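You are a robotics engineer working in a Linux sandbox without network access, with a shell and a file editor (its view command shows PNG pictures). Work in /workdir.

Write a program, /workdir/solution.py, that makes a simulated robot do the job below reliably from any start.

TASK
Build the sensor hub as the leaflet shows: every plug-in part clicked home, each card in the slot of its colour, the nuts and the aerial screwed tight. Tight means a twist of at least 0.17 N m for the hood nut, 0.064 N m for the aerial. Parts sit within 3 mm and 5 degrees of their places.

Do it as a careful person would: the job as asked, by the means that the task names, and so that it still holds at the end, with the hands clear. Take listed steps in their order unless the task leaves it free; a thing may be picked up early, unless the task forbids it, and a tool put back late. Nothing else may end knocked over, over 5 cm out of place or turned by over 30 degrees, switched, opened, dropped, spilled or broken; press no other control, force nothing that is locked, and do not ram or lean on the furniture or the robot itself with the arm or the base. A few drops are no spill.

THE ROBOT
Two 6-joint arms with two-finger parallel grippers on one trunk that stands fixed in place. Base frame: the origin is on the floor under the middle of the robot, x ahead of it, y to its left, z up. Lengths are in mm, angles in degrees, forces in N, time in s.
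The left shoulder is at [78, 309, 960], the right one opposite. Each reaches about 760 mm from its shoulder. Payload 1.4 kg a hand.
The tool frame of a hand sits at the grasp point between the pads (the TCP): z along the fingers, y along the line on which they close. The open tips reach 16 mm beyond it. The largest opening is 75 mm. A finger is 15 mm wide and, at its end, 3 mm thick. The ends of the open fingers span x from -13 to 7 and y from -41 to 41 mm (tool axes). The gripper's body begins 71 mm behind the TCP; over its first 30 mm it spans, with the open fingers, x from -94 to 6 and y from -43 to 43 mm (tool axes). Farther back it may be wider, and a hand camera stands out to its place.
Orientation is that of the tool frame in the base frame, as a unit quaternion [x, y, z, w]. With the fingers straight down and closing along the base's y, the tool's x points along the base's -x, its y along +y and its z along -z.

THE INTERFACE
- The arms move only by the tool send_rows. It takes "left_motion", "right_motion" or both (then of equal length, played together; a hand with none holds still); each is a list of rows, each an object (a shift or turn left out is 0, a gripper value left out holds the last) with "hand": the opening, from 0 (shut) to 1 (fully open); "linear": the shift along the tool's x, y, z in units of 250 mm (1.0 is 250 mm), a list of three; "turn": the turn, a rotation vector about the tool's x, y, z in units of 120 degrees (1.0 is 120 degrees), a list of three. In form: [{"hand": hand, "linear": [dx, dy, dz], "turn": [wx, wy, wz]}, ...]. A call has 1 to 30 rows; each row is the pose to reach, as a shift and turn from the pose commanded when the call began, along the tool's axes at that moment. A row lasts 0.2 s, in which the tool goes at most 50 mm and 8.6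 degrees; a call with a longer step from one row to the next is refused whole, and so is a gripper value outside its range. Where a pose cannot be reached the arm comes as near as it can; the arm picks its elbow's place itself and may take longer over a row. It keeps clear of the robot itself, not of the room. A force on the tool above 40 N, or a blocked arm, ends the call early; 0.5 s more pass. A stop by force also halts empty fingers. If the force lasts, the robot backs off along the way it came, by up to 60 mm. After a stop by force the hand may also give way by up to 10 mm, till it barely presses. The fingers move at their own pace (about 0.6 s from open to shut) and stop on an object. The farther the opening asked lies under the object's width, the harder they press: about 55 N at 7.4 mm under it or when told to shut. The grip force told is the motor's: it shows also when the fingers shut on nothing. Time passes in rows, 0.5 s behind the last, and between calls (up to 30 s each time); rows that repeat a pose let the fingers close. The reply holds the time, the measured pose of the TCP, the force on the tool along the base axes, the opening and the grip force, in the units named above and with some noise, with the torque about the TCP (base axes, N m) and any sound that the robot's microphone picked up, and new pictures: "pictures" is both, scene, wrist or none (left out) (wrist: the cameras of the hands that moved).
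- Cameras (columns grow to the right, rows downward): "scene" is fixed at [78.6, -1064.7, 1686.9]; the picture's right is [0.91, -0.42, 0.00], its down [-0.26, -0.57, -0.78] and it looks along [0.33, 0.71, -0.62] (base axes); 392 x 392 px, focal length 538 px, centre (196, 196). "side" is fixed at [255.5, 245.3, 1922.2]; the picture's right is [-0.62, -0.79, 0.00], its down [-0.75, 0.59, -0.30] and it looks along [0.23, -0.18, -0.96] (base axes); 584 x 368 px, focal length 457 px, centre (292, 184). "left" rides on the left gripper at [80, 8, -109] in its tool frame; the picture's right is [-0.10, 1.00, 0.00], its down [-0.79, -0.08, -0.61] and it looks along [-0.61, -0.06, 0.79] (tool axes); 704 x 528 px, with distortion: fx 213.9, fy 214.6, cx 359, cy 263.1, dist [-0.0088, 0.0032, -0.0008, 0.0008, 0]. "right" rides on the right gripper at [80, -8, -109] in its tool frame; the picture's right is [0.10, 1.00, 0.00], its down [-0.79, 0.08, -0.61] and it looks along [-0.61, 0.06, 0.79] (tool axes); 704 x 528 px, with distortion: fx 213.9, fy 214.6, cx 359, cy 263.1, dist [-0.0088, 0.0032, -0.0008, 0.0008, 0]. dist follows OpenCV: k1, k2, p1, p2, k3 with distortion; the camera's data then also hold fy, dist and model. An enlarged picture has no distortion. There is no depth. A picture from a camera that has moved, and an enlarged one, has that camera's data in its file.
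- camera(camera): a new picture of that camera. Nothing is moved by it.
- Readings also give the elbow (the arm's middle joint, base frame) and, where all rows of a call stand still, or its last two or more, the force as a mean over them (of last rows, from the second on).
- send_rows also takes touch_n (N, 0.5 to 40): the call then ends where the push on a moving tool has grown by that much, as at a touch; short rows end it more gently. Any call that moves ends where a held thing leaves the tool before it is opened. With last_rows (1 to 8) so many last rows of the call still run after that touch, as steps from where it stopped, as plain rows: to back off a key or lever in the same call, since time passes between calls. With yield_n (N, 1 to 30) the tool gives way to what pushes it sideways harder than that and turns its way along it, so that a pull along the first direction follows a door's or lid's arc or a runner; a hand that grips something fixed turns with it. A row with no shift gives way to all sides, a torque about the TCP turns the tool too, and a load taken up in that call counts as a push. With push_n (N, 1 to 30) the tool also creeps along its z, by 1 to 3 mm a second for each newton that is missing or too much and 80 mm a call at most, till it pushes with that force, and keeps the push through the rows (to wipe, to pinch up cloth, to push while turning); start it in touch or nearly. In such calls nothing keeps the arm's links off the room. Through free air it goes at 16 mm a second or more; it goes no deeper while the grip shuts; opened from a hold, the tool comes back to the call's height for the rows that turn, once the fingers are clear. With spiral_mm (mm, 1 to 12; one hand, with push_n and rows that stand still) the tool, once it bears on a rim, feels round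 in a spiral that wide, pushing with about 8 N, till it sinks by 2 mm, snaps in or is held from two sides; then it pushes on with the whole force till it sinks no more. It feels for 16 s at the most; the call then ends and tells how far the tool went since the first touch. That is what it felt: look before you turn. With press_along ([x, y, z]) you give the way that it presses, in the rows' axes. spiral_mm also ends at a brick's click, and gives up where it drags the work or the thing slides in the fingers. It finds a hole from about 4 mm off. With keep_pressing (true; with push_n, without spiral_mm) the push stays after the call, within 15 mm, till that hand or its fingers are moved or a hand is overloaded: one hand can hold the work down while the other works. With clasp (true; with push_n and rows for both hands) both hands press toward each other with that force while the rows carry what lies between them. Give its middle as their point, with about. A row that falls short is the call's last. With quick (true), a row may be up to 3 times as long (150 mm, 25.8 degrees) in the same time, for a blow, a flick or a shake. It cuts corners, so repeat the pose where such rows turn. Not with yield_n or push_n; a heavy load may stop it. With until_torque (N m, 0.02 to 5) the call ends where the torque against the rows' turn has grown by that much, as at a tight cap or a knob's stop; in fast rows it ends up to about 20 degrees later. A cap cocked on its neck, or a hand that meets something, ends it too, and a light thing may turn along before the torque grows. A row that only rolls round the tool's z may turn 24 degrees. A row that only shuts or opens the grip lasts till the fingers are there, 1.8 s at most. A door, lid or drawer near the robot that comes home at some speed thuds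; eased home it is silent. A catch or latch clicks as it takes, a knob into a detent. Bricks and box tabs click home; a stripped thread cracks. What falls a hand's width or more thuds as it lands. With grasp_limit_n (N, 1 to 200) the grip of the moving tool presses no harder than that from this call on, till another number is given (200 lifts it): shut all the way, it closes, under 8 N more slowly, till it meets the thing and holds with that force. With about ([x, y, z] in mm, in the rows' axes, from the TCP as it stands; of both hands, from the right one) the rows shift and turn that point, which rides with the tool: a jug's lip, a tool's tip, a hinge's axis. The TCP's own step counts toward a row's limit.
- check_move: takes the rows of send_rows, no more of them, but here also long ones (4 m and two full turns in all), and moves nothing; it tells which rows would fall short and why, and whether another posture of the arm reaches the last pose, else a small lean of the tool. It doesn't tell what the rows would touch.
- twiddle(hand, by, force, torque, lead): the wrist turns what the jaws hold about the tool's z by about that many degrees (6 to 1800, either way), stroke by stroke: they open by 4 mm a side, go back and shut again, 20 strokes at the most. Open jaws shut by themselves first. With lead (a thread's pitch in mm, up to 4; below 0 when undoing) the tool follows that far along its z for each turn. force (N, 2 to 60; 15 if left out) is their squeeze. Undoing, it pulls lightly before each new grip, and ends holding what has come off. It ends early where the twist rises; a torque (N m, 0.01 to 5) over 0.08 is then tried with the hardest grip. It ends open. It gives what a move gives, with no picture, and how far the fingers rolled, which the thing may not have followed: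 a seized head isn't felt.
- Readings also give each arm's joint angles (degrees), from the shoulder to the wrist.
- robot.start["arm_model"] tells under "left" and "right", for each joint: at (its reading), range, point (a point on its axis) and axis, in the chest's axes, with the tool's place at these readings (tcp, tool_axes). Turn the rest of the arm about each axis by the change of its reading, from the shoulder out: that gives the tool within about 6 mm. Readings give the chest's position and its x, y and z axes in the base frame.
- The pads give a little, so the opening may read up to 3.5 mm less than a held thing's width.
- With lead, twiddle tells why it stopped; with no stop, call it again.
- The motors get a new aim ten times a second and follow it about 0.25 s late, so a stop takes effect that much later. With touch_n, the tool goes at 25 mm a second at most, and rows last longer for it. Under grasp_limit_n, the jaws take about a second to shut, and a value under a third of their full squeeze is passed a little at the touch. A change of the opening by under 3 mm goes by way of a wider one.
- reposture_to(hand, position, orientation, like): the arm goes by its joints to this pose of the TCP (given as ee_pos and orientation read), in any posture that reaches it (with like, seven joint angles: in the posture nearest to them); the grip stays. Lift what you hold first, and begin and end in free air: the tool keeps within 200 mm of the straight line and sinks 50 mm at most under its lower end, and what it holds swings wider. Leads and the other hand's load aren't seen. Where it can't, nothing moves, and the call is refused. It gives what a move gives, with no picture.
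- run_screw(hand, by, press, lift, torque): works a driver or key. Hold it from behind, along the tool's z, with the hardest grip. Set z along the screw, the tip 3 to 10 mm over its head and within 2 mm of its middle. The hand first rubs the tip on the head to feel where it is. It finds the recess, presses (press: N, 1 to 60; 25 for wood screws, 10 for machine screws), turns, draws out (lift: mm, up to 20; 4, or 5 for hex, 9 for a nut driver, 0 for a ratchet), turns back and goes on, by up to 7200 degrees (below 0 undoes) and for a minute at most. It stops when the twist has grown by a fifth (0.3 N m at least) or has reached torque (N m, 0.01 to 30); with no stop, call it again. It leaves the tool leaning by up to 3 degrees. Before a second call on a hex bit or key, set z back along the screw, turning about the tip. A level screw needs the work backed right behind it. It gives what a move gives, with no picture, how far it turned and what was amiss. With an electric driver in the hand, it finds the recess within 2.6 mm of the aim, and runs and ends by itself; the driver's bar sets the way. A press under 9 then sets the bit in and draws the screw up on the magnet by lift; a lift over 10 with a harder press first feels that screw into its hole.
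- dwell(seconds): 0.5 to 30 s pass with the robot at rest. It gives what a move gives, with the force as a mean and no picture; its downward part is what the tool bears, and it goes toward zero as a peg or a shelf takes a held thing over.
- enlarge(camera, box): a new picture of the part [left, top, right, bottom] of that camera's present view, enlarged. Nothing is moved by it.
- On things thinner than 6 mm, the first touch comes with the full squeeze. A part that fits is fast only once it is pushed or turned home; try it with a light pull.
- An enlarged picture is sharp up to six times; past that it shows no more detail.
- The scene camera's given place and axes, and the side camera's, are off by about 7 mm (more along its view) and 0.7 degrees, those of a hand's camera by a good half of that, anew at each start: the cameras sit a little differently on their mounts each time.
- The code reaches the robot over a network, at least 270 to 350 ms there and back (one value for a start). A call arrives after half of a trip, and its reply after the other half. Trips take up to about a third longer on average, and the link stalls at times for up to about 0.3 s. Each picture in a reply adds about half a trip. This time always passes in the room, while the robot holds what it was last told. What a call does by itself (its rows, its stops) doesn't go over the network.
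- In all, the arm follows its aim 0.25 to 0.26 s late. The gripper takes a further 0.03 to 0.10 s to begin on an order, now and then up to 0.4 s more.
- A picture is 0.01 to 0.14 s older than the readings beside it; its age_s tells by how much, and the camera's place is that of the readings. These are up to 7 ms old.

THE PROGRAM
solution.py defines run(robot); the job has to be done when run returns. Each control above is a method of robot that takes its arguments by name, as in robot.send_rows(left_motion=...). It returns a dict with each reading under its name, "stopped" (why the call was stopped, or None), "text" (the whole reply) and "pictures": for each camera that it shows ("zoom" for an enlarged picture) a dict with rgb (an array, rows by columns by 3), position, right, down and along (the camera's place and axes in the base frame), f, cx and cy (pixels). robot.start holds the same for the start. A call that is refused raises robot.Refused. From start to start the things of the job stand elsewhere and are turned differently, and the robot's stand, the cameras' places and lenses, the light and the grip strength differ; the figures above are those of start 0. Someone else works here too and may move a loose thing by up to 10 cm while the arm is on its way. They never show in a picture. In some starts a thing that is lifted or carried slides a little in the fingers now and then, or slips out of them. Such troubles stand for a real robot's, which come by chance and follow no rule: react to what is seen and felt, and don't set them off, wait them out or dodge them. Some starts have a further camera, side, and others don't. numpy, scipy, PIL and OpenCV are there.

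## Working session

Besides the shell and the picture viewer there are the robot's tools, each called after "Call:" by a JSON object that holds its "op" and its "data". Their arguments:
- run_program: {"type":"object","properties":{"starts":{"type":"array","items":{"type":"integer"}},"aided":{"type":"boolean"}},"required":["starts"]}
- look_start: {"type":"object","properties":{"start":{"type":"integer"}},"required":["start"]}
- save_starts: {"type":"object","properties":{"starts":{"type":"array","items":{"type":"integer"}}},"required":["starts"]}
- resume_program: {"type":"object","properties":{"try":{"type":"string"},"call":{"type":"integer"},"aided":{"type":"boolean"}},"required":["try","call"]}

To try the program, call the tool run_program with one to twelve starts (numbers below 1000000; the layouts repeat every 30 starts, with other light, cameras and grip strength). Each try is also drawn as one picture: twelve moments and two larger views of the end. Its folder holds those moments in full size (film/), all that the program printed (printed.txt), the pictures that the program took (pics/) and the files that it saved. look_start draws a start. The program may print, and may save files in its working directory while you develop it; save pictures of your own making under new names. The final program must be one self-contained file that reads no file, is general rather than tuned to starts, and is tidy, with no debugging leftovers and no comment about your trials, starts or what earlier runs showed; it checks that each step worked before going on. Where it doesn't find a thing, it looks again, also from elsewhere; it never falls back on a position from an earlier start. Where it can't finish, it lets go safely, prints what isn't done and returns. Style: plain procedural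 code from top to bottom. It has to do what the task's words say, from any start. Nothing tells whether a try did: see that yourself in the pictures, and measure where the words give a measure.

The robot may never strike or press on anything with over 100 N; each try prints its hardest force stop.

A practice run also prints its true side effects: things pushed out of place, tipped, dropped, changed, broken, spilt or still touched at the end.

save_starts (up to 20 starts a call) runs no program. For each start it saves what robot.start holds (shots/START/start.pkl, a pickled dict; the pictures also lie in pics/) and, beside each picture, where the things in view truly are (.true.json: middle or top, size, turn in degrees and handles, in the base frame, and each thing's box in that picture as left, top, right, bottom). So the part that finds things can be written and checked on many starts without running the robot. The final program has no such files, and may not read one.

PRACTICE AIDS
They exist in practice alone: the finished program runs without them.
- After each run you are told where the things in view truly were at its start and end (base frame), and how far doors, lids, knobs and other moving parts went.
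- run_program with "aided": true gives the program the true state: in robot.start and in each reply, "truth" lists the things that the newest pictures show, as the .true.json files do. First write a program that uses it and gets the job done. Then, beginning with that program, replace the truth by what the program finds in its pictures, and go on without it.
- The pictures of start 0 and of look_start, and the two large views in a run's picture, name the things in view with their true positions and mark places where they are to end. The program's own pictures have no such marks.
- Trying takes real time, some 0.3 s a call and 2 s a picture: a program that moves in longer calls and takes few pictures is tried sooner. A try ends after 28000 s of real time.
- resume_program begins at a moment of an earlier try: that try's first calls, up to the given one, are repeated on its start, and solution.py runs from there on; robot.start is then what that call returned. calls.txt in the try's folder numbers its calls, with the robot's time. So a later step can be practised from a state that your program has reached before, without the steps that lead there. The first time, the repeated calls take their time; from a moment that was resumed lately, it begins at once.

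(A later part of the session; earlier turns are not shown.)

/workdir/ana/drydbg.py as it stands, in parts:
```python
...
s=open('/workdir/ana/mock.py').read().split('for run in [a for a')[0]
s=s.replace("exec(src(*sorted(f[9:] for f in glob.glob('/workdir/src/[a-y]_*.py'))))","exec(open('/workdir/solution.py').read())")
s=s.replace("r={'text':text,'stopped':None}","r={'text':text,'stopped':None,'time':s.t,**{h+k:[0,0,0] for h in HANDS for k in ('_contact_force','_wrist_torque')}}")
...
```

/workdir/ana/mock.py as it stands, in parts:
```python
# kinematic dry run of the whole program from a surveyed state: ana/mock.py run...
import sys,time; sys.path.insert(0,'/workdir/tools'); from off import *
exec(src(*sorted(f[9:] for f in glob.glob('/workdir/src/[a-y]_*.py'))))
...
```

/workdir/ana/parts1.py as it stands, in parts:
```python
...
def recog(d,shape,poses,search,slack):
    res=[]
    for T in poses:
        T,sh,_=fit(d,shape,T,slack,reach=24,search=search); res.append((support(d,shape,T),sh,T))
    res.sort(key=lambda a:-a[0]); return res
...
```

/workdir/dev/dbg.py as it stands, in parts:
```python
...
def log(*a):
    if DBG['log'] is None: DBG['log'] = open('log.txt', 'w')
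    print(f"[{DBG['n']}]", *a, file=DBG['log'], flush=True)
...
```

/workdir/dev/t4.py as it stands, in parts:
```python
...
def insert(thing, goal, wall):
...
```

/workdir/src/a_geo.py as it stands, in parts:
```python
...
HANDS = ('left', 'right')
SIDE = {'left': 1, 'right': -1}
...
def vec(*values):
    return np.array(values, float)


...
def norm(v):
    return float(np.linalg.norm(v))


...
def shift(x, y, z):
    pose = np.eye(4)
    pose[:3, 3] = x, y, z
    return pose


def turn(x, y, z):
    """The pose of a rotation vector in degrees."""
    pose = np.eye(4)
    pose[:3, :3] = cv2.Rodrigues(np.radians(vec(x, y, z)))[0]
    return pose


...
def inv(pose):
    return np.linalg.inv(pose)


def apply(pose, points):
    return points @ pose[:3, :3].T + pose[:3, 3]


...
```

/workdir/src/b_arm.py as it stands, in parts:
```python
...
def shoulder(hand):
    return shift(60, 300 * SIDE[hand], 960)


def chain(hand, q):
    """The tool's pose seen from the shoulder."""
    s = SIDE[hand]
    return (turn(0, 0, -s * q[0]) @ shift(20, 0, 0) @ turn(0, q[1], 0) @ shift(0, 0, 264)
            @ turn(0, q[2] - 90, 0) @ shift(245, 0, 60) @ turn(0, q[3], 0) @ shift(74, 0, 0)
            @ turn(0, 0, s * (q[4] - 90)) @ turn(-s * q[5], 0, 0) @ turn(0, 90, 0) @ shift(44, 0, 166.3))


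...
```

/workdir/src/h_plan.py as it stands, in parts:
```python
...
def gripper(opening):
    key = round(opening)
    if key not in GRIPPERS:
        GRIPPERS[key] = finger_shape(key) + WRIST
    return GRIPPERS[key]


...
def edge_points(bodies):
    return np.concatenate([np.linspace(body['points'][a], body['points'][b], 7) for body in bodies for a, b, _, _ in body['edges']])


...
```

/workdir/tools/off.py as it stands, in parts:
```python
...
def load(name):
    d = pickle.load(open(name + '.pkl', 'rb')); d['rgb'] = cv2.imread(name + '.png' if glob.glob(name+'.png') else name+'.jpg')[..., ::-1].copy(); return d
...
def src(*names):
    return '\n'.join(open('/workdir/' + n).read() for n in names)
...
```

```bash
cd /workdir && ls runs/020_start61 | grep -v "^p0" ; sed -n '100,112p' runs/020_start61/calls.txt | cut -c1-400; python3 - <<'E'
import pickle
C=pickle.load(open('/workdir/runs/020_start61/calls.pkl','rb'))
for i in (102,104,107,109,114,118): print(i,{k:v for k,v in C[i-1][2].items() if not any(x in k for x in ('orient','torque','joint','elbow','chest','grasp'))})
import glob,collections
K=collections.Counter()
for f in glob.glob('/workdir/runs/020*/calls.pkl'):
    for c in pickle.load(open(f,'rb')): K.update(c[2].keys())
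print(K)
E
```

```text
calls.pkl
calls.txt
ck_end.pkl
ck_placed.pkl
ck_survey.pkl
film
film.png
jobs_end.pkl
jobs_placed.pkl
jobs_survey.pkl
log.txt
pics
printed.txt
solution.py
100 209.8 s send_rows
101 211.4 s send_rows
102 217.2 s send_rows
103 217.6 s enlarge
104 219.0 s send_rows
105 220.1 s send_rows
106 221.4 s send_rows
107 222.4 s send_rows
108 222.8 s enlarge
109 225.0 s send_rows
110 226.7 s send_rows
111 229.8 s send_rows
112 230.1 s enlarge
102 {'stopped': None, 'time': 217.2, 'left_ee_pos': [270.7, -127.4, 788.9], 'left_contact_force': [0.1, -0.4, 0.7], 'left_grip_width': 22.8, 'right_ee_pos': [261.5, -523.6, 998.5], 'right_contact_force': [0.5, -0.7, 0.6], 'right_grip_width': 74.6}
104 {'stopped': None, 'time': 219.0, 'left_ee_pos': [268.5, -124.0, 780.9], 'left_contact_force': [-1.6, 2.8, -0.1], 'left_grip_width': 22.8, 'left hand out of reach, approached as far as the arm can': "row 1 (row 1: the arm would meet the robot's body; short by 4.0 mm and 1.0 degrees)", 'right_ee_pos': [261.5, -523.6, 998.5], 'right_contact_force': [0.3, -0.6, 1.5], 'right_grip_width': 74.6}
107 {'stopped': None, 'time': 222.4, 'left_ee_pos': [267.3, -124.2, 781.8], 'left_contact_force': [-0.8, 2.7, -0.1], 'left_grip_width': 35.9, 'left hand out of reach, approached as far as the arm can': "row 1 (row 1: the arm would meet the robot's body; short by 17.0 mm and 1.0 degrees)", 'right_ee_pos': [261.5, -523.6, 998.5], 'right_contact_force': [1.1, -0.7, -0.4], 'right_grip_width': 74.6}
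109 {'stopped': None, 'time': 225.0, 'left_ee_pos': [267.2, -124.7, 781.7], 'left_contact_force': [-0.4, 1.9, 0.1], 'left_grip_width': 35.9, 'left hand out of reach, approached as far as the arm can': "row 1 (row 1: the arm would meet the robot's body; short by 14.0 mm and 0.0 degrees)", 'right_ee_pos': [261.4, -523.5, 998.5], 'right_contact_force': [0.4, 0.0, 0.5], 'right_grip_width': 74.6}
114 {'stopped': None, 'time': 236.8, 'left_ee_pos': [518.2, 129.4, 831.5], 'left_contact_force': [-2.1, 1.3, 0.5], 'left_grip_width': 39.3, 'right_ee_pos': [475.1, -46.7, 947.3], 'right_contact_force': [-1.4, -1.0, -0.5], 'right_grip_width': 39.4, 'right hand out of reach, approached as far as the arm can': 'row 20 (row 20: the arm would meet the other arm; short by 28.0 mm and 2.0 degrees)'}
118 {'stopped': None, 'time': 247.2, 'left_ee_pos': [518.3, 129.2, 831.4], 'left_contact_force': [-1.7, 1.3, 0.3], 'left_grip_width': 39.3, 'right_ee_pos': [472.7, -48.0, 953.8], 'right_contact_force': [-3.5, -2.0, -0.8], 'right_grip_width': 39.4, 'right hand out of reach, approached as far as the arm can': 'row 1 (row 1: joint 4 at its end (1 is at the shoulder); short by 23.0 mm and 2.0 degrees)'}
Counter({'stopped': 7668, 'time': 4992, 'left_ee_pos': 4992, 'left_orientation': 4992, 'left_contact_force': 4992, 'left_wrist_torque': 4992, 'left_grip_width': 4992, 'left_grasp_force': 4992, 'left_joint angles': 4992, 'left_elbow': 4992, 'right_ee_pos': 4992, 'right_orientation': 4992, 'right_contact_force': 4992, 'right_wrist_torque': 4992, 'right_grip_width': 4992, 'right_grasp_force': 4992, 'right_joint angles': 4992, 'right_elbow': 4992, 'chest position': 4992, 'chest axes': 4992, "right joints allow a turn about the tool's z of": 2572, "left joints allow a turn about the tool's z of": 2472, 'stops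 so far': 2448, 'left_mean force': 697, 'right_mean force': 697, '5.97 times; it has an f, cx and cy of its own': 668, '1.69 times; it has an f, cx and cy of its own': 646, '5.96 times; it has an f, cx and cy of its own': 125, 'left hand out of reach, approached as far as the arm can': 95, '5.95 times; it has an f, cx and cy of its own': 76, '5.98 times; it has an f, cx and cy of its own': 59, '5.94 times; it has an f, cx and cy of its own': 50, '5.93 times; it has an f, cx and cy of its own': 38, 'right hand out of reach, approached as far as the arm can': 38, '0.99 times; it has an f, cx and cy of its own': 34, 'heard': 24, '5.92 times; it has an f, cx and cy of its own': 21, '5.91 times; it has an f, cx and cy of its own': 18, 'fingers rolled': 18, 'strokes': 18, '2.87 times; it has an f, cx and cy of its own': 17, '2.95 times; it has an f, cx and cy of its own': 12, '2.86 times; it has an f, cx and cy of its own': 11, '2.77 times; it has an f, cx and cy of its own': 11, '2.81 times; it has an f, cx and cy of its own': 10, '2.84 times; it has an f, cx and cy of its own': 9, '2.28 times; it has an f, cx and cy of its own': 9, '2.80 times; it has an f, cx and cy of its own': 8, '2.88 times; it has an f, cx and cy of its own': 8, '1.57 times; it has an f, cx and cy of its own': 8, '2.85 times; it has an f, cx and cy of its own': 8, '5.21 times; it has an f, cx and cy of its own': 7, '2.79 times; it has an f, cx and cy of its own': 7, '5.27 times; it has an f, cx and cy of its own': 7, '4.18 times; it has an f, cx and cy of its own': 7, '3.98 times; it has an f, cx and cy of its own': 7, '1.78 times; it has an f, cx and cy of its own': 7, '2.78 times; it has an f, cx and cy of its own': 7, '2.71 times; it has an f, cx and cy of its own': 7, '1.31 times; it has an f, cx and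 cy of its own': 7, '1.26 times; it has an f, cx and cy of its own': 6, '2.74 times; it has an f, cx and cy of its own': 6, '2.75 times; it has an f, cx and cy of its own': 6, '4.19 times; it has an f, cx and cy of its own': 6, '1.01 times; it has an f, cx and cy of its own': 6, '3.00 times; it has an f, cx and cy of its own': 6, '2.82 times; it has an f, cx and cy of its own': 6, '4.03 times; it has an f, cx and cy of its own': 6, '5.41 times; it has an f, cx and cy of its own': 6, '2.83 times; it has an f, cx and cy of its own': 6, '4.04 times; it has an f, cx and cy of its own': 6, '3.10 times; it has an f, cx and cy of its own': 6, '3.83 times; it has an f, cx and cy of its own': 6, '3.88 times; it has an f, cx and cy of its own': 6, '4.05 times; it has an f, cx and cy of its own': 5, '1.65 times; it has an f, cx and cy of its own': 5, '1.21 times; it has an f, cx and cy of its own': 5, '1.19 times; it has an f, cx and cy of its own': 5, '3.03 times; it has an f, cx and cy of its own': 5, '2.59 times; it has an f, cx and cy of its own': 5, '2.89 times; it has an f, cx and cy of its own': 5, '4.02 times; it has an f, cx and cy of its own': 5, '2.76 times; it has an f, cx and cy of its own': 5, '2.57 times; it has an f, cx and cy of its own': 5, '2.54 times; it has an f, cx and cy of its own': 5, '4.06 times; it has an f, cx and cy of its own': 5, '5.48 times; it has an f, cx and cy of its own': 5, '3.70 times; it has an f, cx and cy of its own': 4, '5.83 times; it has an f, cx and cy of its own': 4, '1.77 times; it has an f, cx and cy of its own': 4, '1.79 times; it has an f, cx and cy of its own': 4, '1.56 times; it has an f, cx and cy of its own': 4, '1.51 times; it has an f, cx and cy of its own': 4, '1.25 times; it has an f, cx and cy of its own': 4, '2.96 times;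 it has an f, cx and cy of its own': 4, '5.04 times; it has an f, cx and cy of its own': 4, '5.34 times; it has an f, cx and cy of its own': 4, '5.28 times; it has an f, cx and cy of its own': 4, '2.29 times; it has an f, cx and cy of its own': 4, '5.65 times; it has an f, cx and cy of its own': 4, '4.25 times; it has an f, cx and cy of its own': 4, '3.99 times; it has an f, cx and cy of its own': 4, '1.14 times; it has an f, cx and cy of its own': 4, '1.12 times; it has an f, cx and cy of its own': 4, '1.50 times; it has an f, cx and cy of its own': 4, '5.44 times; it has an f, cx and cy of its own': 4, 'stopped in row 1 (left hand)': 4, '5.22 times; it has an f, cx and cy of its own': 4, '3.91 times; it has an f, cx and cy of its own': 4, '1.66 times; it has an f, cx and cy of its own': 4, '5.74 times; it has an f, cx and cy of its own': 4, '5.46 times; it has an f, cx and cy of its own': 4, '1.17 times; it has an f, cx and cy of its own': 4, '2.53 times; it has an f, cx and cy of its own': 4, '5.47 times; it has an f, cx and cy of its own': 4, '2.55 times; it has an f, cx and cy of its own': 4, '5.18 times; it has an f, cx and cy of its own': 4, '3.35 times; it has an f, cx and cy of its own': 4, '5.51 times; it has an f, cx and cy of its own': 4, '1.29 times; it has an f, cx and cy of its own': 4, '5.09 times; it has an f, cx and cy of its own': 4, '1.59 times; it has an f, cx and cy of its own': 4, '1.32 times; it has an f, cx and cy of its own': 4, '5.58 times; it has an f, cx and cy of its own': 3, '2.25 times; it has an f, cx and cy of its own': 3, '2.94 times; it has an f, cx and cy of its own': 3, '1.24 times; it has an f, cx and cy of its own': 3, '4.70 times; it has an f, cx and cy of its own': 3, '4.71 times; it has an f, cx and cy of its own': 3, '5.19 times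; it has an f, cx and cy of its own': 3, '5.38 times; it has an f, cx and cy of its own': 3, '4.10 times; it has an f, cx and cy of its own': 3, '2.11 times; it has an f, cx and cy of its own': 3, '4.22 times; it has an f, cx and cy of its own': 3, '3.90 times; it has an f, cx and cy of its own': 3, '2.49 times; it has an f, cx and cy of its own': 3, '5.11 times; it has an f, cx and cy of its own': 3, '3.02 times; it has an f, cx and cy of its own': 3, '1.03 times; it has an f, cx and cy of its own': 3, '5.64 times; it has an f, cx and cy of its own': 3, '4.65 times; it has an f, cx and cy of its own': 3, '1.70 times; it has an f, cx and cy of its own': 3, '3.12 times; it has an f, cx and cy of its own': 3, '5.36 times; it has an f, cx and cy of its own': 3, '4.57 times; it has an f, cx and cy of its own': 3, '5.56 times; it has an f, cx and cy of its own': 3, '4.53 times; it has an f, cx and cy of its own': 3, '4.67 times; it has an f, cx and cy of its own': 3, '3.79 times; it has an f, cx and cy of its own': 3, '5.05 times; it has an f, cx and cy of its own': 3, '5.49 times; it has an f, cx and cy of its own': 3, '1.55 times; it has an f, cx and cy of its own': 3, '1.75 times; it has an f, cx and cy of its own': 3, '2.12 times; it has an f, cx and cy of its own': 3, '1.28 times; it has an f, cx and cy of its own': 3, '1.72 times; it has an f, cx and cy of its own': 3, 'stopped in row 30 (left hand)': 3, '5.84 times; it has an f, cx and cy of its own': 3, '1.27 times; it has an f, cx and cy of its own': 3, '1.23 times; it has an f, cx and cy of its own': 3, '5.45 times; it has an f, cx and cy of its own': 3, '4.73 times; it has an f, cx and cy of its own': 3, '4.80 times; it has an f, cx and cy of its own': 3, '5.16 times; it has an f, cx and cy of its own': 3, '2.62 times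; it has an f, cx and cy of its own': 3, '2.58 times; it has an f, cx and cy of its own': 3, '1.86 times; it has an f, cx and cy of its own': 3, '1.09 times; it has an f, cx and cy of its own': 3, '1.10 times; it has an f, cx and cy of its own': 3, '1.20 times; it has an f, cx and cy of its own': 3, '1.11 times; it has an f, cx and cy of its own': 3, '1.39 times; it has an f, cx and cy of its own': 3, '2.72 times; it has an f, cx and cy of its own': 3, '4.72 times; it has an f, cx and cy of its own': 3, '2.39 times; it has an f, cx and cy of its own': 3, '2.45 times; it has an f, cx and cy of its own': 3, '5.59 times; it has an f, cx and cy of its own': 2, '5.39 times; it has an f, cx and cy of its own': 2, '5.31 times; it has an f, cx and cy of its own': 2, '2.20 times; it has an f, cx and cy of its own': 2, '5.80 times; it has an f, cx and cy of its own': 2, '4.75 times; it has an f, cx and cy of its own': 2, '5.71 times; it has an f, cx and cy of its own': 2, '3.68 times; it has an f, cx and cy of its own': 2, '3.62 times; it has an f, cx and cy of its own': 2, '2.19 times; it has an f, cx and cy of its own': 2, '4.83 times; it has an f, cx and cy of its own': 2, '4.84 times; it has an f, cx and cy of its own': 2, '3.14 times; it has an f, cx and cy of its own': 2, '2.32 times; it has an f, cx and cy of its own': 2, 'stopped in row 7 (right hand)': 2, '4.99 times; it has an f, cx and cy of its own': 2, '5.29 times; it has an f, cx and cy of its own': 2, '2.26 times; it has an f, cx and cy of its own': 2, '2.52 times; it has an f, cx and cy of its own': 2, '4.20 times; it has an f, cx and cy of its own': 2, '5.72 times; it has an f, cx and cy of its own': 2, '2.18 times; it has an f, cx and cy of its own': 2, '1.82 times; it has an f, cx and cy of its own': 2, '1.36 times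; it has an f, cx and cy of its own': 2, '1.46 times; it has an f, cx and cy of its own': 2, '3.04 times; it has an f, cx and cy of its own': 2, '5.37 times; it has an f, cx and cy of its own': 2, '5.79 times; it has an f, cx and cy of its own': 2, '4.90 times; it has an f, cx and cy of its own': 2, '4.92 times; it has an f, cx and cy of its own': 2, '3.97 times; it has an f, cx and cy of its own': 2, '2.30 times; it has an f, cx and cy of its own': 2, '2.47 times; it has an f, cx and cy of its own': 2, '3.71 times; it has an f, cx and cy of its own': 2, '3.65 times; it has an f, cx and cy of its own': 2, '4.28 times; it has an f, cx and cy of its own': 2, '3.59 times; it has an f, cx and cy of its own': 2, '5.26 times; it has an f, cx and cy of its own': 2, '2.61 times; it has an f, cx and cy of its own': 2, '3.69 times; it has an f, cx and cy of its own': 2, '4.01 times; it has an f, cx and cy of its own': 2, '2.73 times; it has an f, cx and cy of its own': 2, '1.48 times; it has an f, cx and cy of its own': 2, '2.02 times; it has an f, cx and cy of its own': 2, '1.81 times; it has an f, cx and cy of its own': 2, '1.68 times; it has an f, cx and cy of its own': 2, '1.61 times; it has an f, cx and cy of its own': 2, '1.71 times; it has an f, cx and cy of its own': 2, 'stopped in row 4 (left hand)': 2, '2.00 times; it has an f, cx and cy of its own': 2, 'stopped in row 7 (left hand)': 2, '2.91 times; it has an f, cx and cy of its own': 2, '2.92 times; it has an f, cx and cy of its own': 2, '1.80 times; it has an f, cx and cy of its own': 2, '1.00 times; it has an f, cx and cy of its own': 2, '3.11 times; it has an f, cx and cy of its own': 2, '5.87 times; it has an f, cx and cy of its own': 2, '4.54 times; it has an f, cx and cy of its own': 2, '3.94 times; it has an f,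 cx and cy of its own': 2, '4.77 times; it has an f, cx and cy of its own': 2, '5.54 times; it has an f, cx and cy of its own': 2, '5.40 times; it has an f, cx and cy of its own': 2, '5.25 times; it has an f, cx and cy of its own': 2, '5.23 times; it has an f, cx and cy of its own': 2, '5.32 times; it has an f, cx and cy of its own': 2, '5.33 times; it has an f, cx and cy of its own': 2, '5.75 times; it has an f, cx and cy of its own': 2, '5.73 times; it has an f, cx and cy of its own': 2, '1.07 times; it has an f, cx and cy of its own': 2, '2.13 times; it has an f, cx and cy of its own': 2, '2.65 times; it has an f, cx and cy of its own': 2, '4.59 times; it has an f, cx and cy of its own': 2, '2.22 times; it has an f, cx and cy of its own': 2, '2.24 times; it has an f, cx and cy of its own': 2, '1.64 times; it has an f, cx and cy of its own': 2, '1.47 times; it has an f, cx and cy of its own': 2, '2.99 times; it has an f, cx and cy of its own': 2, '2.21 times; it has an f, cx and cy of its own': 2, '4.07 times; it has an f, cx and cy of its own': 2, '5.53 times; it has an f, cx and cy of its own': 2, '5.50 times; it has an f, cx and cy of its own': 2, '4.96 times; it has an f, cx and cy of its own': 2, '1.05 times; it has an f, cx and cy of its own': 2, '5.77 times; it has an f, cx and cy of its own': 2, '5.24 times; it has an f, cx and cy of its own': 2, '5.60 times; it has an f, cx and cy of its own': 2, '3.55 times; it has an f, cx and cy of its own': 2, '2.34 times; it has an f, cx and cy of its own': 2, 'stopped in row 8 (right hand)': 2, '4.23 times; it has an f, cx and cy of its own': 2, '4.14 times; it has an f, cx and cy of its own': 2, '5.63 times; it has an f, cx and cy of its own': 2, '5.03 times; it has an f, cx and cy of its own': 2, '4.24 times; it has an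 f, cx and cy of its own': 2, '2.43 times; it has an f, cx and cy of its own': 2, '2.27 times; it has an f, cx and cy of its own': 2, '2.33 times; it has an f, cx and cy of its own': 2, 'stopped in row 10 (left hand)': 2, '1.42 times; it has an f, cx and cy of its own': 2, '1.16 times; it has an f, cx and cy of its own': 2, 'stopped in row 8 (left hand)': 2, 'stopped in row 5 (left hand)': 2, 'the left forearm leant on something, up to 19 N': 2, '5.89 times; it has an f, cx and cy of its own': 2, '3.01 times; it has an f, cx and cy of its own': 2, '5.61 times; it has an f, cx and cy of its own': 2, '4.95 times; it has an f, cx and cy of its own': 1, '1.38 times; it has an f, cx and cy of its own': 1, '4.94 times; it has an f, cx and cy of its own': 1, '3.08 times; it has an f, cx and cy of its own': 1, '1.97 times; it has an f, cx and cy of its own': 1, '2.09 times; it has an f, cx and cy of its own': 1, 'stopped in row 5 (right hand)': 1, '4.21 times; it has an f, cx and cy of its own': 1, '4.16 times; it has an f, cx and cy of its own': 1, '3.22 times; it has an f, cx and cy of its own': 1, '3.49 times; it has an f, cx and cy of its own': 1, '1.22 times; it has an f, cx and cy of its own': 1, '3.40 times; it has an f, cx and cy of its own': 1, '2.41 times; it has an f, cx and cy of its own': 1, '4.34 times; it has an f, cx and cy of its own': 1, '4.33 times; it has an f, cx and cy of its own': 1, '1.99 times; it has an f, cx and cy of its own': 1, '4.89 times; it has an f, cx and cy of its own': 1, '3.92 times; it has an f, cx and cy of its own': 1, '4.68 times; it has an f, cx and cy of its own': 1, '4.93 times; it has an f, cx and cy of its own': 1, '3.53 times; it has an f, cx and cy of its own': 1, '4.37 times; it has an f, cx and cy of its own': 1, '5.06 times; it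 has an f, cx and cy of its own': 1, '4.58 times; it has an f, cx and cy of its own': 1, '4.52 times; it has an f, cx and cy of its own': 1, '4.82 times; it has an f, cx and cy of its own': 1, '5.42 times; it has an f, cx and cy of its own': 1, '5.70 times; it has an f, cx and cy of its own': 1, '5.01 times; it has an f, cx and cy of its own': 1, '5.35 times; it has an f, cx and cy of its own': 1, '4.85 times; it has an f, cx and cy of its own': 1, '4.17 times; it has an f, cx and cy of its own': 1, '3.58 times; it has an f, cx and cy of its own': 1, '3.13 times; it has an f, cx and cy of its own': 1, '4.39 times; it has an f, cx and cy of its own': 1, '1.53 times; it has an f, cx and cy of its own': 1, '1.91 times; it has an f, cx and cy of its own': 1, '2.14 times; it has an f, cx and cy of its own': 1, '2.07 times; it has an f, cx and cy of its own': 1, '1.83 times; it has an f, cx and cy of its own': 1, '1.87 times; it has an f, cx and cy of its own': 1, '1.18 times; it has an f, cx and cy of its own': 1, '3.43 times; it has an f, cx and cy of its own': 1, '3.93 times; it has an f, cx and cy of its own': 1, '5.68 times; it has an f, cx and cy of its own': 1, 'stopped in row 16 (right hand)': 1, '5.52 times; it has an f, cx and cy of its own': 1, '5.20 times; it has an f, cx and cy of its own': 1, '5.55 times; it has an f, cx and cy of its own': 1, '5.14 times; it has an f, cx and cy of its own': 1, '5.78 times; it has an f, cx and cy of its own': 1, '4.55 times; it has an f, cx and cy of its own': 1, '2.56 times; it has an f, cx and cy of its own': 1, '2.51 times; it has an f, cx and cy of its own': 1, '2.93 times; it has an f, cx and cy of its own': 1, '5.88 times; it has an f, cx and cy of its own': 1, '5.82 times; it has an f, cx and cy of its own': 1, '2.90 times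; it has an f, cx and cy of its own': 1, '3.86 times; it has an f, cx and cy of its own': 1, '5.67 times; it has an f, cx and cy of its own': 1, '1.08 times; it has an f, cx and cy of its own': 1, '1.58 times; it has an f, cx and cy of its own': 1, '2.15 times; it has an f, cx and cy of its own': 1, '1.06 times; it has an f, cx and cy of its own': 1, '3.95 times; it has an f, cx and cy of its own': 1, '3.51 times; it has an f, cx and cy of its own': 1, '3.45 times; it has an f, cx and cy of its own': 1, '3.82 times; it has an f, cx and cy of its own': 1, '3.84 times; it has an f, cx and cy of its own': 1, '4.87 times; it has an f, cx and cy of its own': 1, '4.49 times; it has an f, cx and cy of its own': 1, '4.15 times; it has an f, cx and cy of its own': 1, '3.05 times; it has an f, cx and cy of its own': 1, '3.06 times; it has an f, cx and cy of its own': 1, '3.07 times; it has an f, cx and cy of its own': 1, '2.50 times; it has an f, cx and cy of its own': 1, 'stopped in row 20 (left hand)': 1, '4.09 times; it has an f, cx and cy of its own': 1, '4.08 times; it has an f, cx and cy of its own': 1, '4.79 times; it has an f, cx and cy of its own': 1, '2.40 times; it has an f, cx and cy of its own': 1, '4.76 times; it has an f, cx and cy of its own': 1, '2.67 times; it has an f, cx and cy of its own': 1, '4.00 times; it has an f, cx and cy of its own': 1, '1.52 times; it has an f, cx and cy of its own': 1, '5.12 times; it has an f, cx and cy of its own': 1, '4.48 times; it has an f, cx and cy of its own': 1, '4.91 times; it has an f, cx and cy of its own': 1, '3.39 times; it has an f, cx and cy of its own': 1, '4.11 times; it has an f, cx and cy of its own': 1, 'stopped in row 4 (right hand)': 1, '4.45 times; it has an f, cx and cy of its own': 1, '5.69 times; it has an f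, cx and cy of its own': 1, '5.10 times; it has an f, cx and cy of its own': 1, '3.57 times; it has an f, cx and cy of its own': 1, '3.47 times; it has an f, cx and cy of its own': 1, '3.38 times; it has an f, cx and cy of its own': 1, '5.02 times; it has an f, cx and cy of its own': 1, '2.38 times; it has an f, cx and cy of its own': 1, '3.34 times; it has an f, cx and cy of its own': 1, '2.68 times; it has an f, cx and cy of its own': 1, '5.17 times; it has an f, cx and cy of its own': 1, 'stopped in row 18 (left hand)': 1, '1.60 times; it has an f, cx and cy of its own': 1, '1.34 times; it has an f, cx and cy of its own': 1, '1.45 times; it has an f, cx and cy of its own': 1, '1.04 times; it has an f, cx and cy of its own': 1, 'stopped in row 3 (right hand)': 1, '1.54 times; it has an f, cx and cy of its own': 1, '1.44 times; it has an f, cx and cy of its own': 1, '1.74 times; it has an f, cx and cy of its own': 1, 'the left forearm leant on something, up to 12 N': 1, 'stopped in row 19 (left hand)': 1, '1.15 times; it has an f, cx and cy of its own': 1, '2.04 times; it has an f, cx and cy of its own': 1, 'stopped in row 1 (right hand)': 1, '1.41 times; it has an f, cx and cy of its own': 1, '4.26 times; it has an f, cx and cy of its own': 1, '1.73 times; it has an f, cx and cy of its own': 1, '2.60 times; it has an f, cx and cy of its own': 1, '5.86 times; it has an f, cx and cy of its own': 1, 'stopped in row 2 (left hand)': 1, 'stopped in row 6 (left hand)': 1, 'the right forearm leant on something, up to 8 N': 1, 'the right forearm leant on something, up to 9 N': 1, 'the right forearm leant on something, up to 6 N': 1, 'the right forearm leant on something, up to 7 N': 1, 'the right forearm leant on something, up to 5 N': 1, 'the left forearm leant on something, up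 to 21 N': 1, 'the left forearm leant on something, up to 15 N': 1, 'the left forearm leant on something, up to 20 N': 1, 'the left forearm leant on something, up to 17 N': 1, 'stopped in row 21 (left hand)': 1, '2.64 times; it has an f, cx and cy of its own': 1, '1.67 times; it has an f, cx and cy of its own': 1, '1.30 times; it has an f, cx and cy of its own': 1, '2.98 times; it has an f, cx and cy of its own': 1, '2.23 times; it has an f, cx and cy of its own': 1, '5.62 times; it has an f, cx and cy of its own': 1, '4.78 times; it has an f, cx and cy of its own': 1, '4.35 times; it has an f, cx and cy of its own': 1, '4.69 times; it has an f, cx and cy of its own': 1, '5.57 times; it has an f, cx and cy of its own': 1, '5.13 times; it has an f, cx and cy of its own': 1, '5.43 times; it has an f, cx and cy of its own': 1, '2.69 times; it has an f, cx and cy of its own': 1})
```

```bash
cd /workdir && cat > tools/short.py <<'E'
import pickle,glob,sys,re,numpy as np
np.set_printoptions(precision=0,suppress=True,linewidth=200)
for f in sorted(glob.glob(f'/workdir/runs/{sys.argv[1]}*/calls.pkl')):
    last={}
    for i,(n,k,r,A) in enumerate(pickle.load(open(f,'rb')),1):
        for key in r:
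            if 'out of reach' in key:
                h=key.split()[0]; why=re.sub(r'rows? \d+.*?: |\(1 is.*?\)|degrees\)','',r[key])[:60]; w=why.split(';')[0]
                if i-last.get((h,w),-99)>25: print(f.split('start')[1][:3],i,h[0],why,A[h]['q'],np.array(r[h+'_ee_pos']))
                last[h,w]=i
E
python3 tools/short.py 020 | head -50
```

```text
31/ 163 l the arm would meet the robot's body; short by 6.0 mm and 1.0 [ 69.  49.  73.  53.  90. -86.] [ 269. -128.  811.]
31/ 182 l joint 4 at its end ; short by 11.0 mm and 3.0  [  69.   45.   75.   86.   91. -103.] [230.  -9. 854.]
31/ 220 l joint 6 at its end ; short by 10.0 mm and 5.0  [  61.   45.   87.   68.  112. -117.] [326.  20. 818.]
31/ 240 r the arm would meet the other arm; short by 11.0 mm and 2.0  [17. 41. 91. 48. 88. -1.] [ 416. -190.  799.]
31/ 255 r joint 4 at its end ; short by 39.0 mm and 5.0  [-29.  64.  19.  84.  81.   3.] [ 514. -521.  927.]
31/ 260 r joint 6 at its end ; short by 2.0 mm and 4.0  [-34.  19.  94.  43.  77. 117.] [ 489. -501.  969.]
31/ 265 r the arm would meet the robot's body; short by 3.0 mm and 1.0 [-22. -51. 130.  86. 109.  91.] [ 156. -351.  994.]
31/ 281 l the arm would meet the robot's body; short by 31.0 mm and 8. [  57.   34.  110.   56.   90. -104.] [250.  83. 786.]
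31/ 290 r joint 4 at its end ; short by 21.0 mm and 5.0  [-16. -49. 130.  87. 109.  99.] [ 162. -345.  994.]
31/ 300 r the arm would meet the robot's body; short by 29.0 mm and 2. [-64. -45. 146.  62.  88.  26.] [ 134. -394.  919.]
31/ 318 l joint 5 at its end ; short by 11.0 mm and 2.0  [17. 90. 17. 50. -0. 15.] [509. -14. 872.]
31/ 324 l joint 3, 5 at its end ; short by 24.0 mm and 6.0  [17. 93. 10. 42. -0. 14.] [524. -17. 871.]
31/ 339 r the arm would meet the other arm; short by 12.0 mm and 4.0  [ 51.  41.  78.  61.  88. -23.] [319.   2. 851.]
31/ 349 l the arm is stretched; short by 41.0 mm and 6.0  [13. 96.  3. 32.  5. 21.] [572.  13. 873.]
31/ 362 l the arm can't take that pose from this posture; short by 11. [ 14. 102.   0. -35.   6.  81.] [578.  -7. 920.]
31/ 363 l joint 3 at its end ; short by 27.0 mm and 5.0  [ 14. 103.   3. -32.   6.  78.] [580.  -3. 893.]
31/ 382 l joint 2, 3, 5 at its end ; short by 11.0 mm and 1.0  [ 12. 107.   1. -74.   3. 114.] [544.  22. 907.]
31/ 389 l joint 6 at its end ; short by 11.0 mm and 2.0  [ 12. 110.   4. -74.   7. 116.] [548.  21. 880.]
31/ 492 r joint 4 at its end ; short by 9.0 mm and 2.0  [35. 65. 27. 87. 88.  0.] [438. -27. 879.]
31/ 677 r joint 4 at its end ; short by 11.0 mm and 2.0  [ 45.  68.  20.  87.  87. -90.] [460.  48. 887.]
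38/ 170 r the arm would meet the other arm; short by 14.0 mm and 0.0  [35. 30. 66. 80. 90. -4.] [366. -89. 976.]
38/ 175 r joint 4 at its end ; short by 21.0 mm and 0.0  [35. 31. 58. 87. 90. -4.] [ 365.  -89. 1009.]
61/ 104 l the arm would meet the robot's body; short by 4.0 mm and 1.0 [ 70.  51.  78.  48.  91. -95.] [ 268. -124.  781.]
61/ 114 r the arm would meet the other arm; short by 28.0 mm and 2.0  [31. 57. 26. 85. 89.  4.] [475. -47. 947.]
61/ 118 r joint 4 at its end ; short by 23.0 mm and 2.0  [31. 58. 23. 87. 89.  4.] [473. -48. 954.]
61/ 119 l the arm would meet the other arm; short by 17.0 mm and 3.0  [ 27.  51.  66.  57.  91. -78.] [514. 118. 830.]
61/ 173 l the arm would meet the other arm; short by 22.0 mm and 1.0  [ 23.  55.  49.  76. 106. -67.] [527. 196. 887.]
61/ 174 r joint 4 at its end ; short by 30.0 mm and 4.0  [31. 59. 19. 87. 89.  3.] [482. -43. 961.]
65/ 791 r the arm is stretched; short by 13.0 mm and 5.0  [ 62.  82.  15.  43.  97. -24.] [399. 261. 822.]
90/ 480 r the arm can't take that pose from this posture; short by 0.0 [ 32.  64.  55.  30.  84. -11.] [552.  22. 782.]
90/ 1081 r the arm can't take that pose from this posture; short by 0.0 [25. 50. 75. 46. 87. 55.] [461. -60. 795.]
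91/ 104 l the arm would meet the robot's body; short by 14.0 mm and 0. [ 70.  50.  74.  53.  91. -89.] [ 266. -130.  808.]
91/ 119 l joint 4 at its end ; short by 37.0 mm and 1.0  [ 19.  39.  45.  83.  95. -72.] [ 514.  205. 1014.]
91/ 273 r the arm can't take that pose from this posture; short by 0.0 [ 31.  44.  83.  47.  93. 102.] [443. -28. 811.]
```

```bash
cd /workdir && export OMP_NUM_THREADS=1 && cat tools/off.py | head -30 && cat > ana/body.py <<'E'
import sys; sys.path.insert(0,'/workdir/tools'); from off import *
exec(src(*sorted(f[9:] for f in glob.glob('/workdir/src/[a-y]_*.py'))))
def pts(h,q,w=40):
    T=shoulder(h)@chain(h,q); return T,apply(T,edge_points(gripper(w)))
def links(h,q):
    el=apply(shoulder(h)@turn(0,0,-SIDE[h]*q[0])@shift(20,0,0)@turn(0,q[1],0),vec(0,0,264)); return np.linspace(el,apply(shoulder(h)@chain(h,q),vec(-80,0,-166)),12)
for run,i,h in [('31',163,'left'),('31',265,'right'),('31',281,'left'),('31',300,'right'),('61',104,'left'),('91',104,'left')]:
    A=pickle.load(open(f'/workdir/runs/020_start{run}/calls.pkl','rb'))[i-1][3]; T,P=pts(h,A[h]['q']); k=P[:,0].argmin(); print('body',P[k].round(),apply(inv(T),P[k]).round())
for run,i in [('31',240),('31',339),('38',170),('38',157),('61',114),('61',119),('61',173),('61',125)]:
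    A=pickle.load(open(f'/workdir/runs/020_start{run}/calls.pkl','rb'))[i-1][3]; (Ta,a),(Tb,b)=[pts(h,A[h]['q']) for h in HANDS]
    D=np.linalg.norm(a[:,None]-b,axis=2); k,l=np.unravel_index(D.argmin(),D.shape); la,lb=[links(h,A[h]['q']) for h in HANDS]
    print('arm',run,i,D.min().round(),apply(inv(Ta),a[k]).round(),apply(inv(Tb),b[l]).round(),'links',*[np.linalg.norm(u[:,None]-v,axis=2).min().round() for u,v in ((la,b),(a,lb),(la,lb))])
# smallest x and gaps that were passed without complaint
xs=[];gs=[]
for f in glob.glob('/workdir/runs/0[12]*/calls.pkl'):
    for c in pickle.load(open(f,'rb')):
        if len(c)>3 and c[0]=='send_rows' and not any('out of reach' in k for k in c[2]) and not c[2]['stopped']:
            (Ta,a),(Tb,b)=[pts(h,c[3][h]['q']) for h in HANDS]
            for P in (a,b): xs.append(P[P[:,0].argmin()])
            if norm(Ta[:3,3]-Tb[:3,3])<330: gs.append((np.linalg.norm(a[::2,None]-b[::2],axis=2).min().round(),round(norm(Ta[:3,3]-Tb[:3,3]))))
xs=np.array(xs); print(np.unique((xs[xs[:,0]<175]/10).round()*10,axis=0)[:40].astype(int).tolist()); print(sorted(set((int(a),b//20*20) for a,b in gs))[:40])
E
python3 ana/body.py
```

```text
import numpy as np, cv2, pickle, sys, json, glob
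from scipy.spatial.transform import Rotation as Rot
np.set_printoptions(precision=2, suppress=True, linewidth=200)
def load(name):
    d = pickle.load(open(name + '.pkl', 'rb')); d['rgb'] = cv2.imread(name + '.png' if glob.glob(name+'.png') else name+'.jpg')[..., ::-1].copy(); return d
def Kof(d): return np.array([[d['f'], 0, d['cx']], [0, d.get('fy', d['f']), d['cy']], [0, 0, 1.]])
def pnp(d, P, U):
    ok, r, t = cv2.solvePnP(np.array(P, float), np.array(U, float), Kof(d), None, flags=cv2.SOLVEPNP_SQPNP)
    r, t = cv2.solvePnPRefineLM(np.array(P, float), np.array(U, float), Kof(d), None, r, t)
    R = cv2.Rodrigues(r)[0]; t = t.ravel()
    q = (np.array(P) @ R.T + t) @ Kof(d).T
    print('pnp res', np.abs(q[:, :2] / q[:, 2:] - U).max())
    return R, t
def rect(d, R, t, xr, yr, s, z=0, grid=10, gain=1.0):
    X, Y = np.meshgrid(np.arange(xr[0], xr[1], 1 / s), np.arange(yr[1], yr[0], -1 / s))
    q = (np.stack([X, Y, 0 * X + z], -1) @ R.T + t) @ Kof(d).T
    im = cv2.remap(d['rgb'], (q[..., 0] / q[..., 2]).astype('f4'), (q[..., 1] / q[..., 2]).astype('f4'), cv2.INTER_CUBIC)
    im = (255 * (im / 255.) ** (1 / gain)).astype('u1')
    if grid:
        for x in range(int(np.ceil(xr[0] / grid)) * grid, int(xr[1]), grid):
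            cv2.putText(im, str(x), (int((x - xr[0]) * s) - 8, 10), 0, 0.35, (255, 0, 255), 1)
            for y in range(int(np.ceil(yr[0] / grid)) * grid, int(yr[1]), grid):
                cv2.drawMarker(im, (int(round((x - xr[0]) * s)), int(round((yr[1] - y) * s))), (255, 0, 255), cv2.MARKER_CROSS, 5)
        for y in range(int(np.ceil(yr[0] / grid)) * grid, int(yr[1]), grid):
            cv2.putText(im, str(y), (0, int((yr[1] - y) * s) + 4), 0, 0.35, (255, 0, 255), 1)
    return im
def out(name, im): cv2.imwrite('/workdir/v/' + name + '.png', np.ascontiguousarray(im[..., ::-1]))
def tile(ims, cols):
    h = max(i.shape[0] for i in ims); w = max(i.shape[1] for i in ims)
    M = np.zeros(((len(ims) + cols - 1) // cols * h, cols * w, 3), 'u1')
body [ 123. -140. 1014.] [-140.  -36. -205.]
body [  41. -377. 1216.] [-140.  -36. -205.]
body [134.  29. 934.] [-140.  -36. -132.]
body [  54. -463. 1028.] [ -96.  -62. -100.]
body [ 116. -120.  980.] [-140.  -36. -205.]
body [ 115. -135. 1007.] [-140.  -36. -205.]
arm 31 240 4.0 [-11.  44. -62.] [  8.  62. -80.] links 90.0 53.0 126.0
arm 31 339 92.0 [ 96. -24. -94.] [-96. -62. -60.] links 90.0 204.0 160.0
arm 38 170 18.0 [ -12.  -36. -205.] [-96.   0. -60.] links 60.0 89.0 135.0
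arm 38 157 25.0 [ -55.  -36. -205.] [-140.   36. -205.] links 75.0 82.0 148.0
arm 61 114 4.0 [-140.   36. -156.] [-48.  22. -30.] links 37.0 92.0 160.0
arm 61 119 3.0 [-140.   24. -132.] [-26.  21.  -6.] links 39.0 96.0 163.0
arm 61 173 6.0 [-140.   36. -193.] [-96.  21. -60.] links 38.0 99.0 157.0
arm 61 125 43.0 [ -12.   36. -205.] [ 6. 25. -1.] links 103.0 192.0 232.0
[[40, -380, 1220], [40, -120, 900], [80, -260, 1050], [80, -260, 1060], [100, -150, 1110], [100, -130, 920], [100, -70, 920], [100, 470, 1160], [110, -500, 1010], [110, -490, 1010], [110, -470, 1150], [110, -130, 970], [110, -130, 1010], [110, -120, 930], [110, -110, 920], [110, -60, 960], [110, 480, 1160], [110, 490, 1010], [120, -490, 1050], [120, -480, 1050], [120, -480, 1060], [120, -440, 1090], [120, -430, 1080], [120, -200, 1050], [120, -140, 1010], [120, -140, 1020], [120, -140, 1030], [120, -130, 1000], [120, -130, 1020], [120, -120, 980], [120, -120, 990], [120, -100, 980], [120, -90, 940], [120, -90, 950], [120, 490, 1160], [120, 500, 1000], [130, -520, 1080], [130, -490, 1000], [130, -480, 1000], [130, -480, 1050]]
[(1, 0), (1, 60), (1, 120), (2, 0), (2, 20), (2, 100), (2, 120), (2, 160), (3, 0), (3, 20), (3, 80), (3, 100), (3, 120), (3, 160), (4, 0), (4, 20), (4, 40), (4, 120), (4, 160), (4, 220), (5, 20), (5, 40), (5, 120), (5, 220), (6, 20), (6, 220), (7, 40), (7, 220), (8, 20), (8, 40), (8, 120), (8, 220), (8, 240), (9, 20), (10, 20), (10, 140), (10, 180), (10, 220), (11, 20), (11, 40)]
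```

```bash
cd /workdir && cat > tools/lg.sh <<'E'
#!/bin/bash
# lg.sh run a b [v]: log lines of calls a..b, short
awk -v a=$2 -v b=$3 -F'[][]' '$2>=a && $2<=b' /workdir/runs/${1/_/_start}/log.txt | grep -v "CHECKP\|None stops so far\|set_aside None\|confirm -> .* True\|viewpoint -> True" | if [ -z "$4" ]; then grep -v "see p.* ok\|settle -> True\|close_on -> True\|recog.* no "; else cat; fi | sed 's/  */ /g; s/\[ /[/g; s/\. / /g; s/\.\]/]/g; s/ yaw / y/g; s/ lean / l/g; s/ | stop.*//; s/; the commanded pose.*//' | cut -c1-${W:-150}
E
chmod +x tools/lg.sh; grep "=====\|DONE" runs/020_start96/log.txt | head -14 | cut -c1-70; tools/lg.sh 020_96 205 420 | grep -v "pick ->" | head -90
```

```text
[147] t322 do_job ===== board [0. 0.]
[201] t461   do_job -> board DONE=True cpu 93
[201] t461 do_job ===== relay [98. 38.]
[236] t569   do_job -> relay DONE=True cpu 118
[236] t569 do_job ===== relay [66. 38.]
[278] t669   do_job -> relay DONE=True cpu 131
[278] t669 do_job ===== relay [34. 38.]
[307] t736   do_job -> relay DONE=True cpu 141
[307] t736 do_job ===== fuse [82. -3.]
[390] t953   do_job -> fuse DONE=False cpu 175
[390] t953 do_job ===== fuse [42. -3.]
[454] t1117   do_job -> fuse DONE=False cpu 203
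[454] t1117 do_job ===== flex [-96. -48.]
[527] t1328   do_job -> flex DONE=False cpu 240
[205] t479 pick left relay fit w15 open31 tilt0 at [428.8 304.2 740 ] y-145.5 l0.0 q[4 41 99 38 88 -46]
[212] t504 put_down left [410.3 301 740 ] y-15.0 l0.0
[216] t518 bear -> [0.9 1.1 0.4] F[2 1 4]
[219] t520 pick left relay fit w28 open44 tilt28 at [409.8 300.4 740 ] y-15.3 l0.0 q[-3 23 132 -4 79 -11]
[226] t542 line_up left relay (0, 0) goal [437.1 -73.5 767.2] y-91.7 l0.0
[231] t556 line_up -> True [0.5 0.3 7.9 -0 -0 -0.1] q[40 54 65 39 65 -42]
[232] t561 bear -> [1.3 4.8 0.4] F[2 -1 5]
[233] > send_rows None heard: snap
[233] pushed F [-1 -0 17] z 792.6 w 27.2
[234] pushed F [-2 3 3] z 796.0 w 27.2
[234] t566 push -> True [1.6 -0.9 0.3]
[236] t569 do_job -> relay DONE=True cpu 118
[236] t569 do_job ===== relay [66 38]
[236] t569 pick left relay carry w28 open44 tilt35 at [326.4 364.6 740 ] y-116.7 l0.0 q[14 26 152 -8 122 -100]
[243] t592 settle -> False [4.7 6.5 2.5] F[-0 0 6]
[245] t595 put_down left [362.9 299.5 740 ] y-120.0 l0.0
[247] see p247 l relay NO sh 0.35 chi -1 srch 39 d [-3.6 -0.2 -4.4 -0.4 -0.6 -2.4] sd [2.6 0.7 3.5 2.1 6.3 2 ] 0.1s
[247] see p247 l relay NO sh 0.28 chi -1 srch 150 d [1.5 -1.3 19.5 1.3 -7.3 -2.7] sd [31.2 8.8 48.7 39.5 47.3 9.1] 0.1s
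[248] t600 settle -> False [9.7 -6.8 2.9] F[-1 -1 2]
[249] t605 bear -> [5.6 2 1.5] F[-3 -2 7]
[252] t608 pick left relay fit w15 open31 tilt10 at [354.2 298.1 740 ] y-123.3 l0.0 q[1 24 127 18 82 -26]
[254] t613 lose relay [353 299 754]
[254] t613 confirm -> relay False
[258] recog p258 relay 12 YES [354 299 754] -122 0 0.4s
[258] t617 pick left relay fit w15 open31 tilt10 at [355.3 298.1 740 ] y-122.4 l0.0 q[1 24 127 18 82 -25]
[265] t633 line_up left relay (0, 0) goal [437.8 -41 767.1] y-91.5 l0.1
[273] t656 settle -> False [0.7 2.3 0.2] F[-4 4 -2]
[273] t656 line_up -> True [-0.1 0.6 11.8 0.1 -0.2 0 ] q[40 63 46 61 94 44]
[274] t661 bear -> [1.8 4.2 0.3] F[4 -3 4]
[275] > send_rows None heard: snap
[275] pushed F [3 -1 14] z 793.4 w 14.1
[276] pushed F [4 -3 2] z 796.7 w 14.1
[276] t666 push -> True [1.4 -0.8 0.3]
[278] t669 do_job -> relay DONE=True cpu 131
[278] t669 do_job ===== relay [34 38]
[287] recog p287 relay 12 YES [308 335 754] 67 0 0.5s
[287] t679 pick left relay fit w28 open44 tilt10 at [307.4 335.8 740 ] y66.9 l0.0 q[-12 17 138 17 96 60]
[294] t699 line_up left relay (0, 0) goal [438.2 -9.3 767.2] y-91.6 l0.2
[301] t722 line_up -> True [-0 -0.2 8.5 -0.1 -0.1 -0.1] q[39 57 59 56 78 -46]
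[302] t727 bear -> [0.5 4.1 0.1] F[0 1 5]
[303] pushed F [1 0 13] z 798.7 w 26.9
[304] > send_rows None heard: snap
[304] pushed F [-1 0 21] z 793.6 w 26.9
[305] pushed F [1 1 4] z 798.5 w 26.9
[305] t734 push -> True [0.3 -0.8 0.2]
[307] t736 do_job -> relay DONE=True cpu 141
[307] t736 do_job ===== fuse [82 -3]
[307] t736 pick right fuse fit w10 open26 tilt0 at [332 -179.5 740 ] y0.3 l0.0 q[20 31 117 29 88 18]
[315] t759 line_up right fuse (0, 0) goal [396 -56.3 767.3] y-91.6 l0.2
[323] t783 settle -> False [1.7 -1.3 0.3] F[2 0 -0]
[323] t783 line_up -> True [-0.1 -1.7 7.2 0.2 -0.3 -179.9] q[40 46 81 51 88 -51]
[324] > send_rows None heard: snap
[324] t788 bear -> [0.9 0.5 0.3] F[0 1 3]
[325] pushed F [1 1 14] z 791.4 w 9.0
[326] pushed F [-0 1 20] z 790.0 w 9.0
[327] pushed F [-0 1 27] z 787.6 w 9.0
[328] pushed F [-0 1 4] z 793.4 w 9.0
[328] t796 push -> False [1.7 0.5 0.3]
[328] t796 line_up right fuse (0, 0) goal [395.6 -56.3 767.5] y-91.6 l0.2
[330] t802 settle -> False [4.2 -0.5 1 ] F[-0 -0 -3]
[331] see p331 r board NO sh 0.33 chi -1 srch 14 d [-0.8 0.2 2.2 -0.4 -0.6 -0.2] sd [0.6 0.3 0.9 0.3 0.3 0.2] 0.7s
[331] see p331 r board NO sh 0.44 chi -1 srch 184 d [1 -6.1 5.1 -1.2 -1 -0 ] sd [0.6 0.3 0.9 0.3 0.3 0.2] 1.1s
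[331] see p331 r fuse NO sh 0.93 chi 41 srch 23 d [6.8 0.5 -8 -1.4 -4.4 -1.5] sd [2.4 0.7 4.3 3.3 4.1 3.3] 0.1s
[331] t802 line_up -> False [-0.6 -4.5 9.6 4.8 0.7 179.7] q[40 46 81 53 88 -51]
[331] t802 set_aside fuse
[331] t802 put_down right [330 -164 740] y15.0 l0.0
[332] > send_rows None heard: pop
[333] see p333 r fuse NO sh 0.63 chi 27 srch 114 d [0.5 0.1 -3.1 1 -7.9 0.9] sd [1.8 0.7 4.5 3.2 4 3.3] 0.2s
[334] t814 settle -> False [6.7 6.3 1.5] F[1 0 -0]
[335] t819 bear -> [0.7 0.2 0.3] F[-0 2 1]
[338] t822 pick right fuse fit w10 open26 tilt0 at [327.9 -164.6 740 ] y14.7 l0.0 q[25 32 116 30 88 8]
[345] t839 line_up right fuse (0, 0) goal [396.4 -56.4 767.5] y-91.8 l0.2
[347] see p347 r board NO sh 0.07 chi -1 srch 18 d [-1.7 2.2 1.1 0 0.2 -0.3] sd [0.8 0.5 1.5 0.8 1.1 0.4] 0.7s
[347] see p347 r board NO sh 0.07 chi -1 srch 160 d [-11.7 30.2 0.8 -0 0.1 -3.7] sd [0.8 0.3 1.2 0.6 0.6 0.3] 1.0s
[347] t842 line_up -> False [-1.3 2.5 39.3 0.2 -0.3 -180 ] q[40 43 78 57 88 -50]
[347] t842 set_aside fuse
[347] t842 put_down right [346 -164 740] y-15.0 l0.0
[351] t859 bear -> [1.3 1.7 0.3] F[0 1 3]
[354] t862 pick right fuse fit w10 open26 tilt0 at [344.7 -164.3 740 ] y-14.8 l0.0 q[20 33 114 31 88 33]
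[363] t884 line_up right fuse (0, 0) goal [395.2 -57.1 767.5] y-92.1 l0.2
[365] see p365 r board NO sh 0.05 chi -1 srch 18 d [1.4 0.1 -2.6 -0.1 -0.2 -0.2] sd [0.8 0.6 1.4 1 0.8 0.4] 0.7s
[365] see p365 r board NO sh 0.08 chi -1 srch 156 d [-25.1 36.5 -0.2 0.3 0.3 -4 ] sd [0.9 0.4 1.2 0.5 0.5 0.3] 0.9s
[365] t889 line_up -> False [-2.3 2.8 43.4 -0.5 -0.2 179.8] q[40 43 78 57 88 -50]
[365] t889 set_aside fuse
[365] t889 put_down right [346 -180 740] y60.0 l0.0
[369] t903 bear -> [2.1 2.2 0.3] F[2 1 3]
[372] t906 pick right fuse fit w26 open42 tilt0 at [346.6 -178.7 740 ] y59.6 l0.0 q[16 32 117 29 88 44]
[379] t928 settle -> False [2.9 1.6 0.5] F[-1 0 4]
[381] t931 line_up right fuse (0, 0) goal [394.9 -57.6 767.4] y-92.2 l0.2
[383] see p383 r board NO sh 0.06 chi -1 srch 22 d [1.1 3.6 -0.3 0.1 -0.3 -0.5] sd [0.4 0.6 1.3 0.8 0.6 0.3] 0.7s
```

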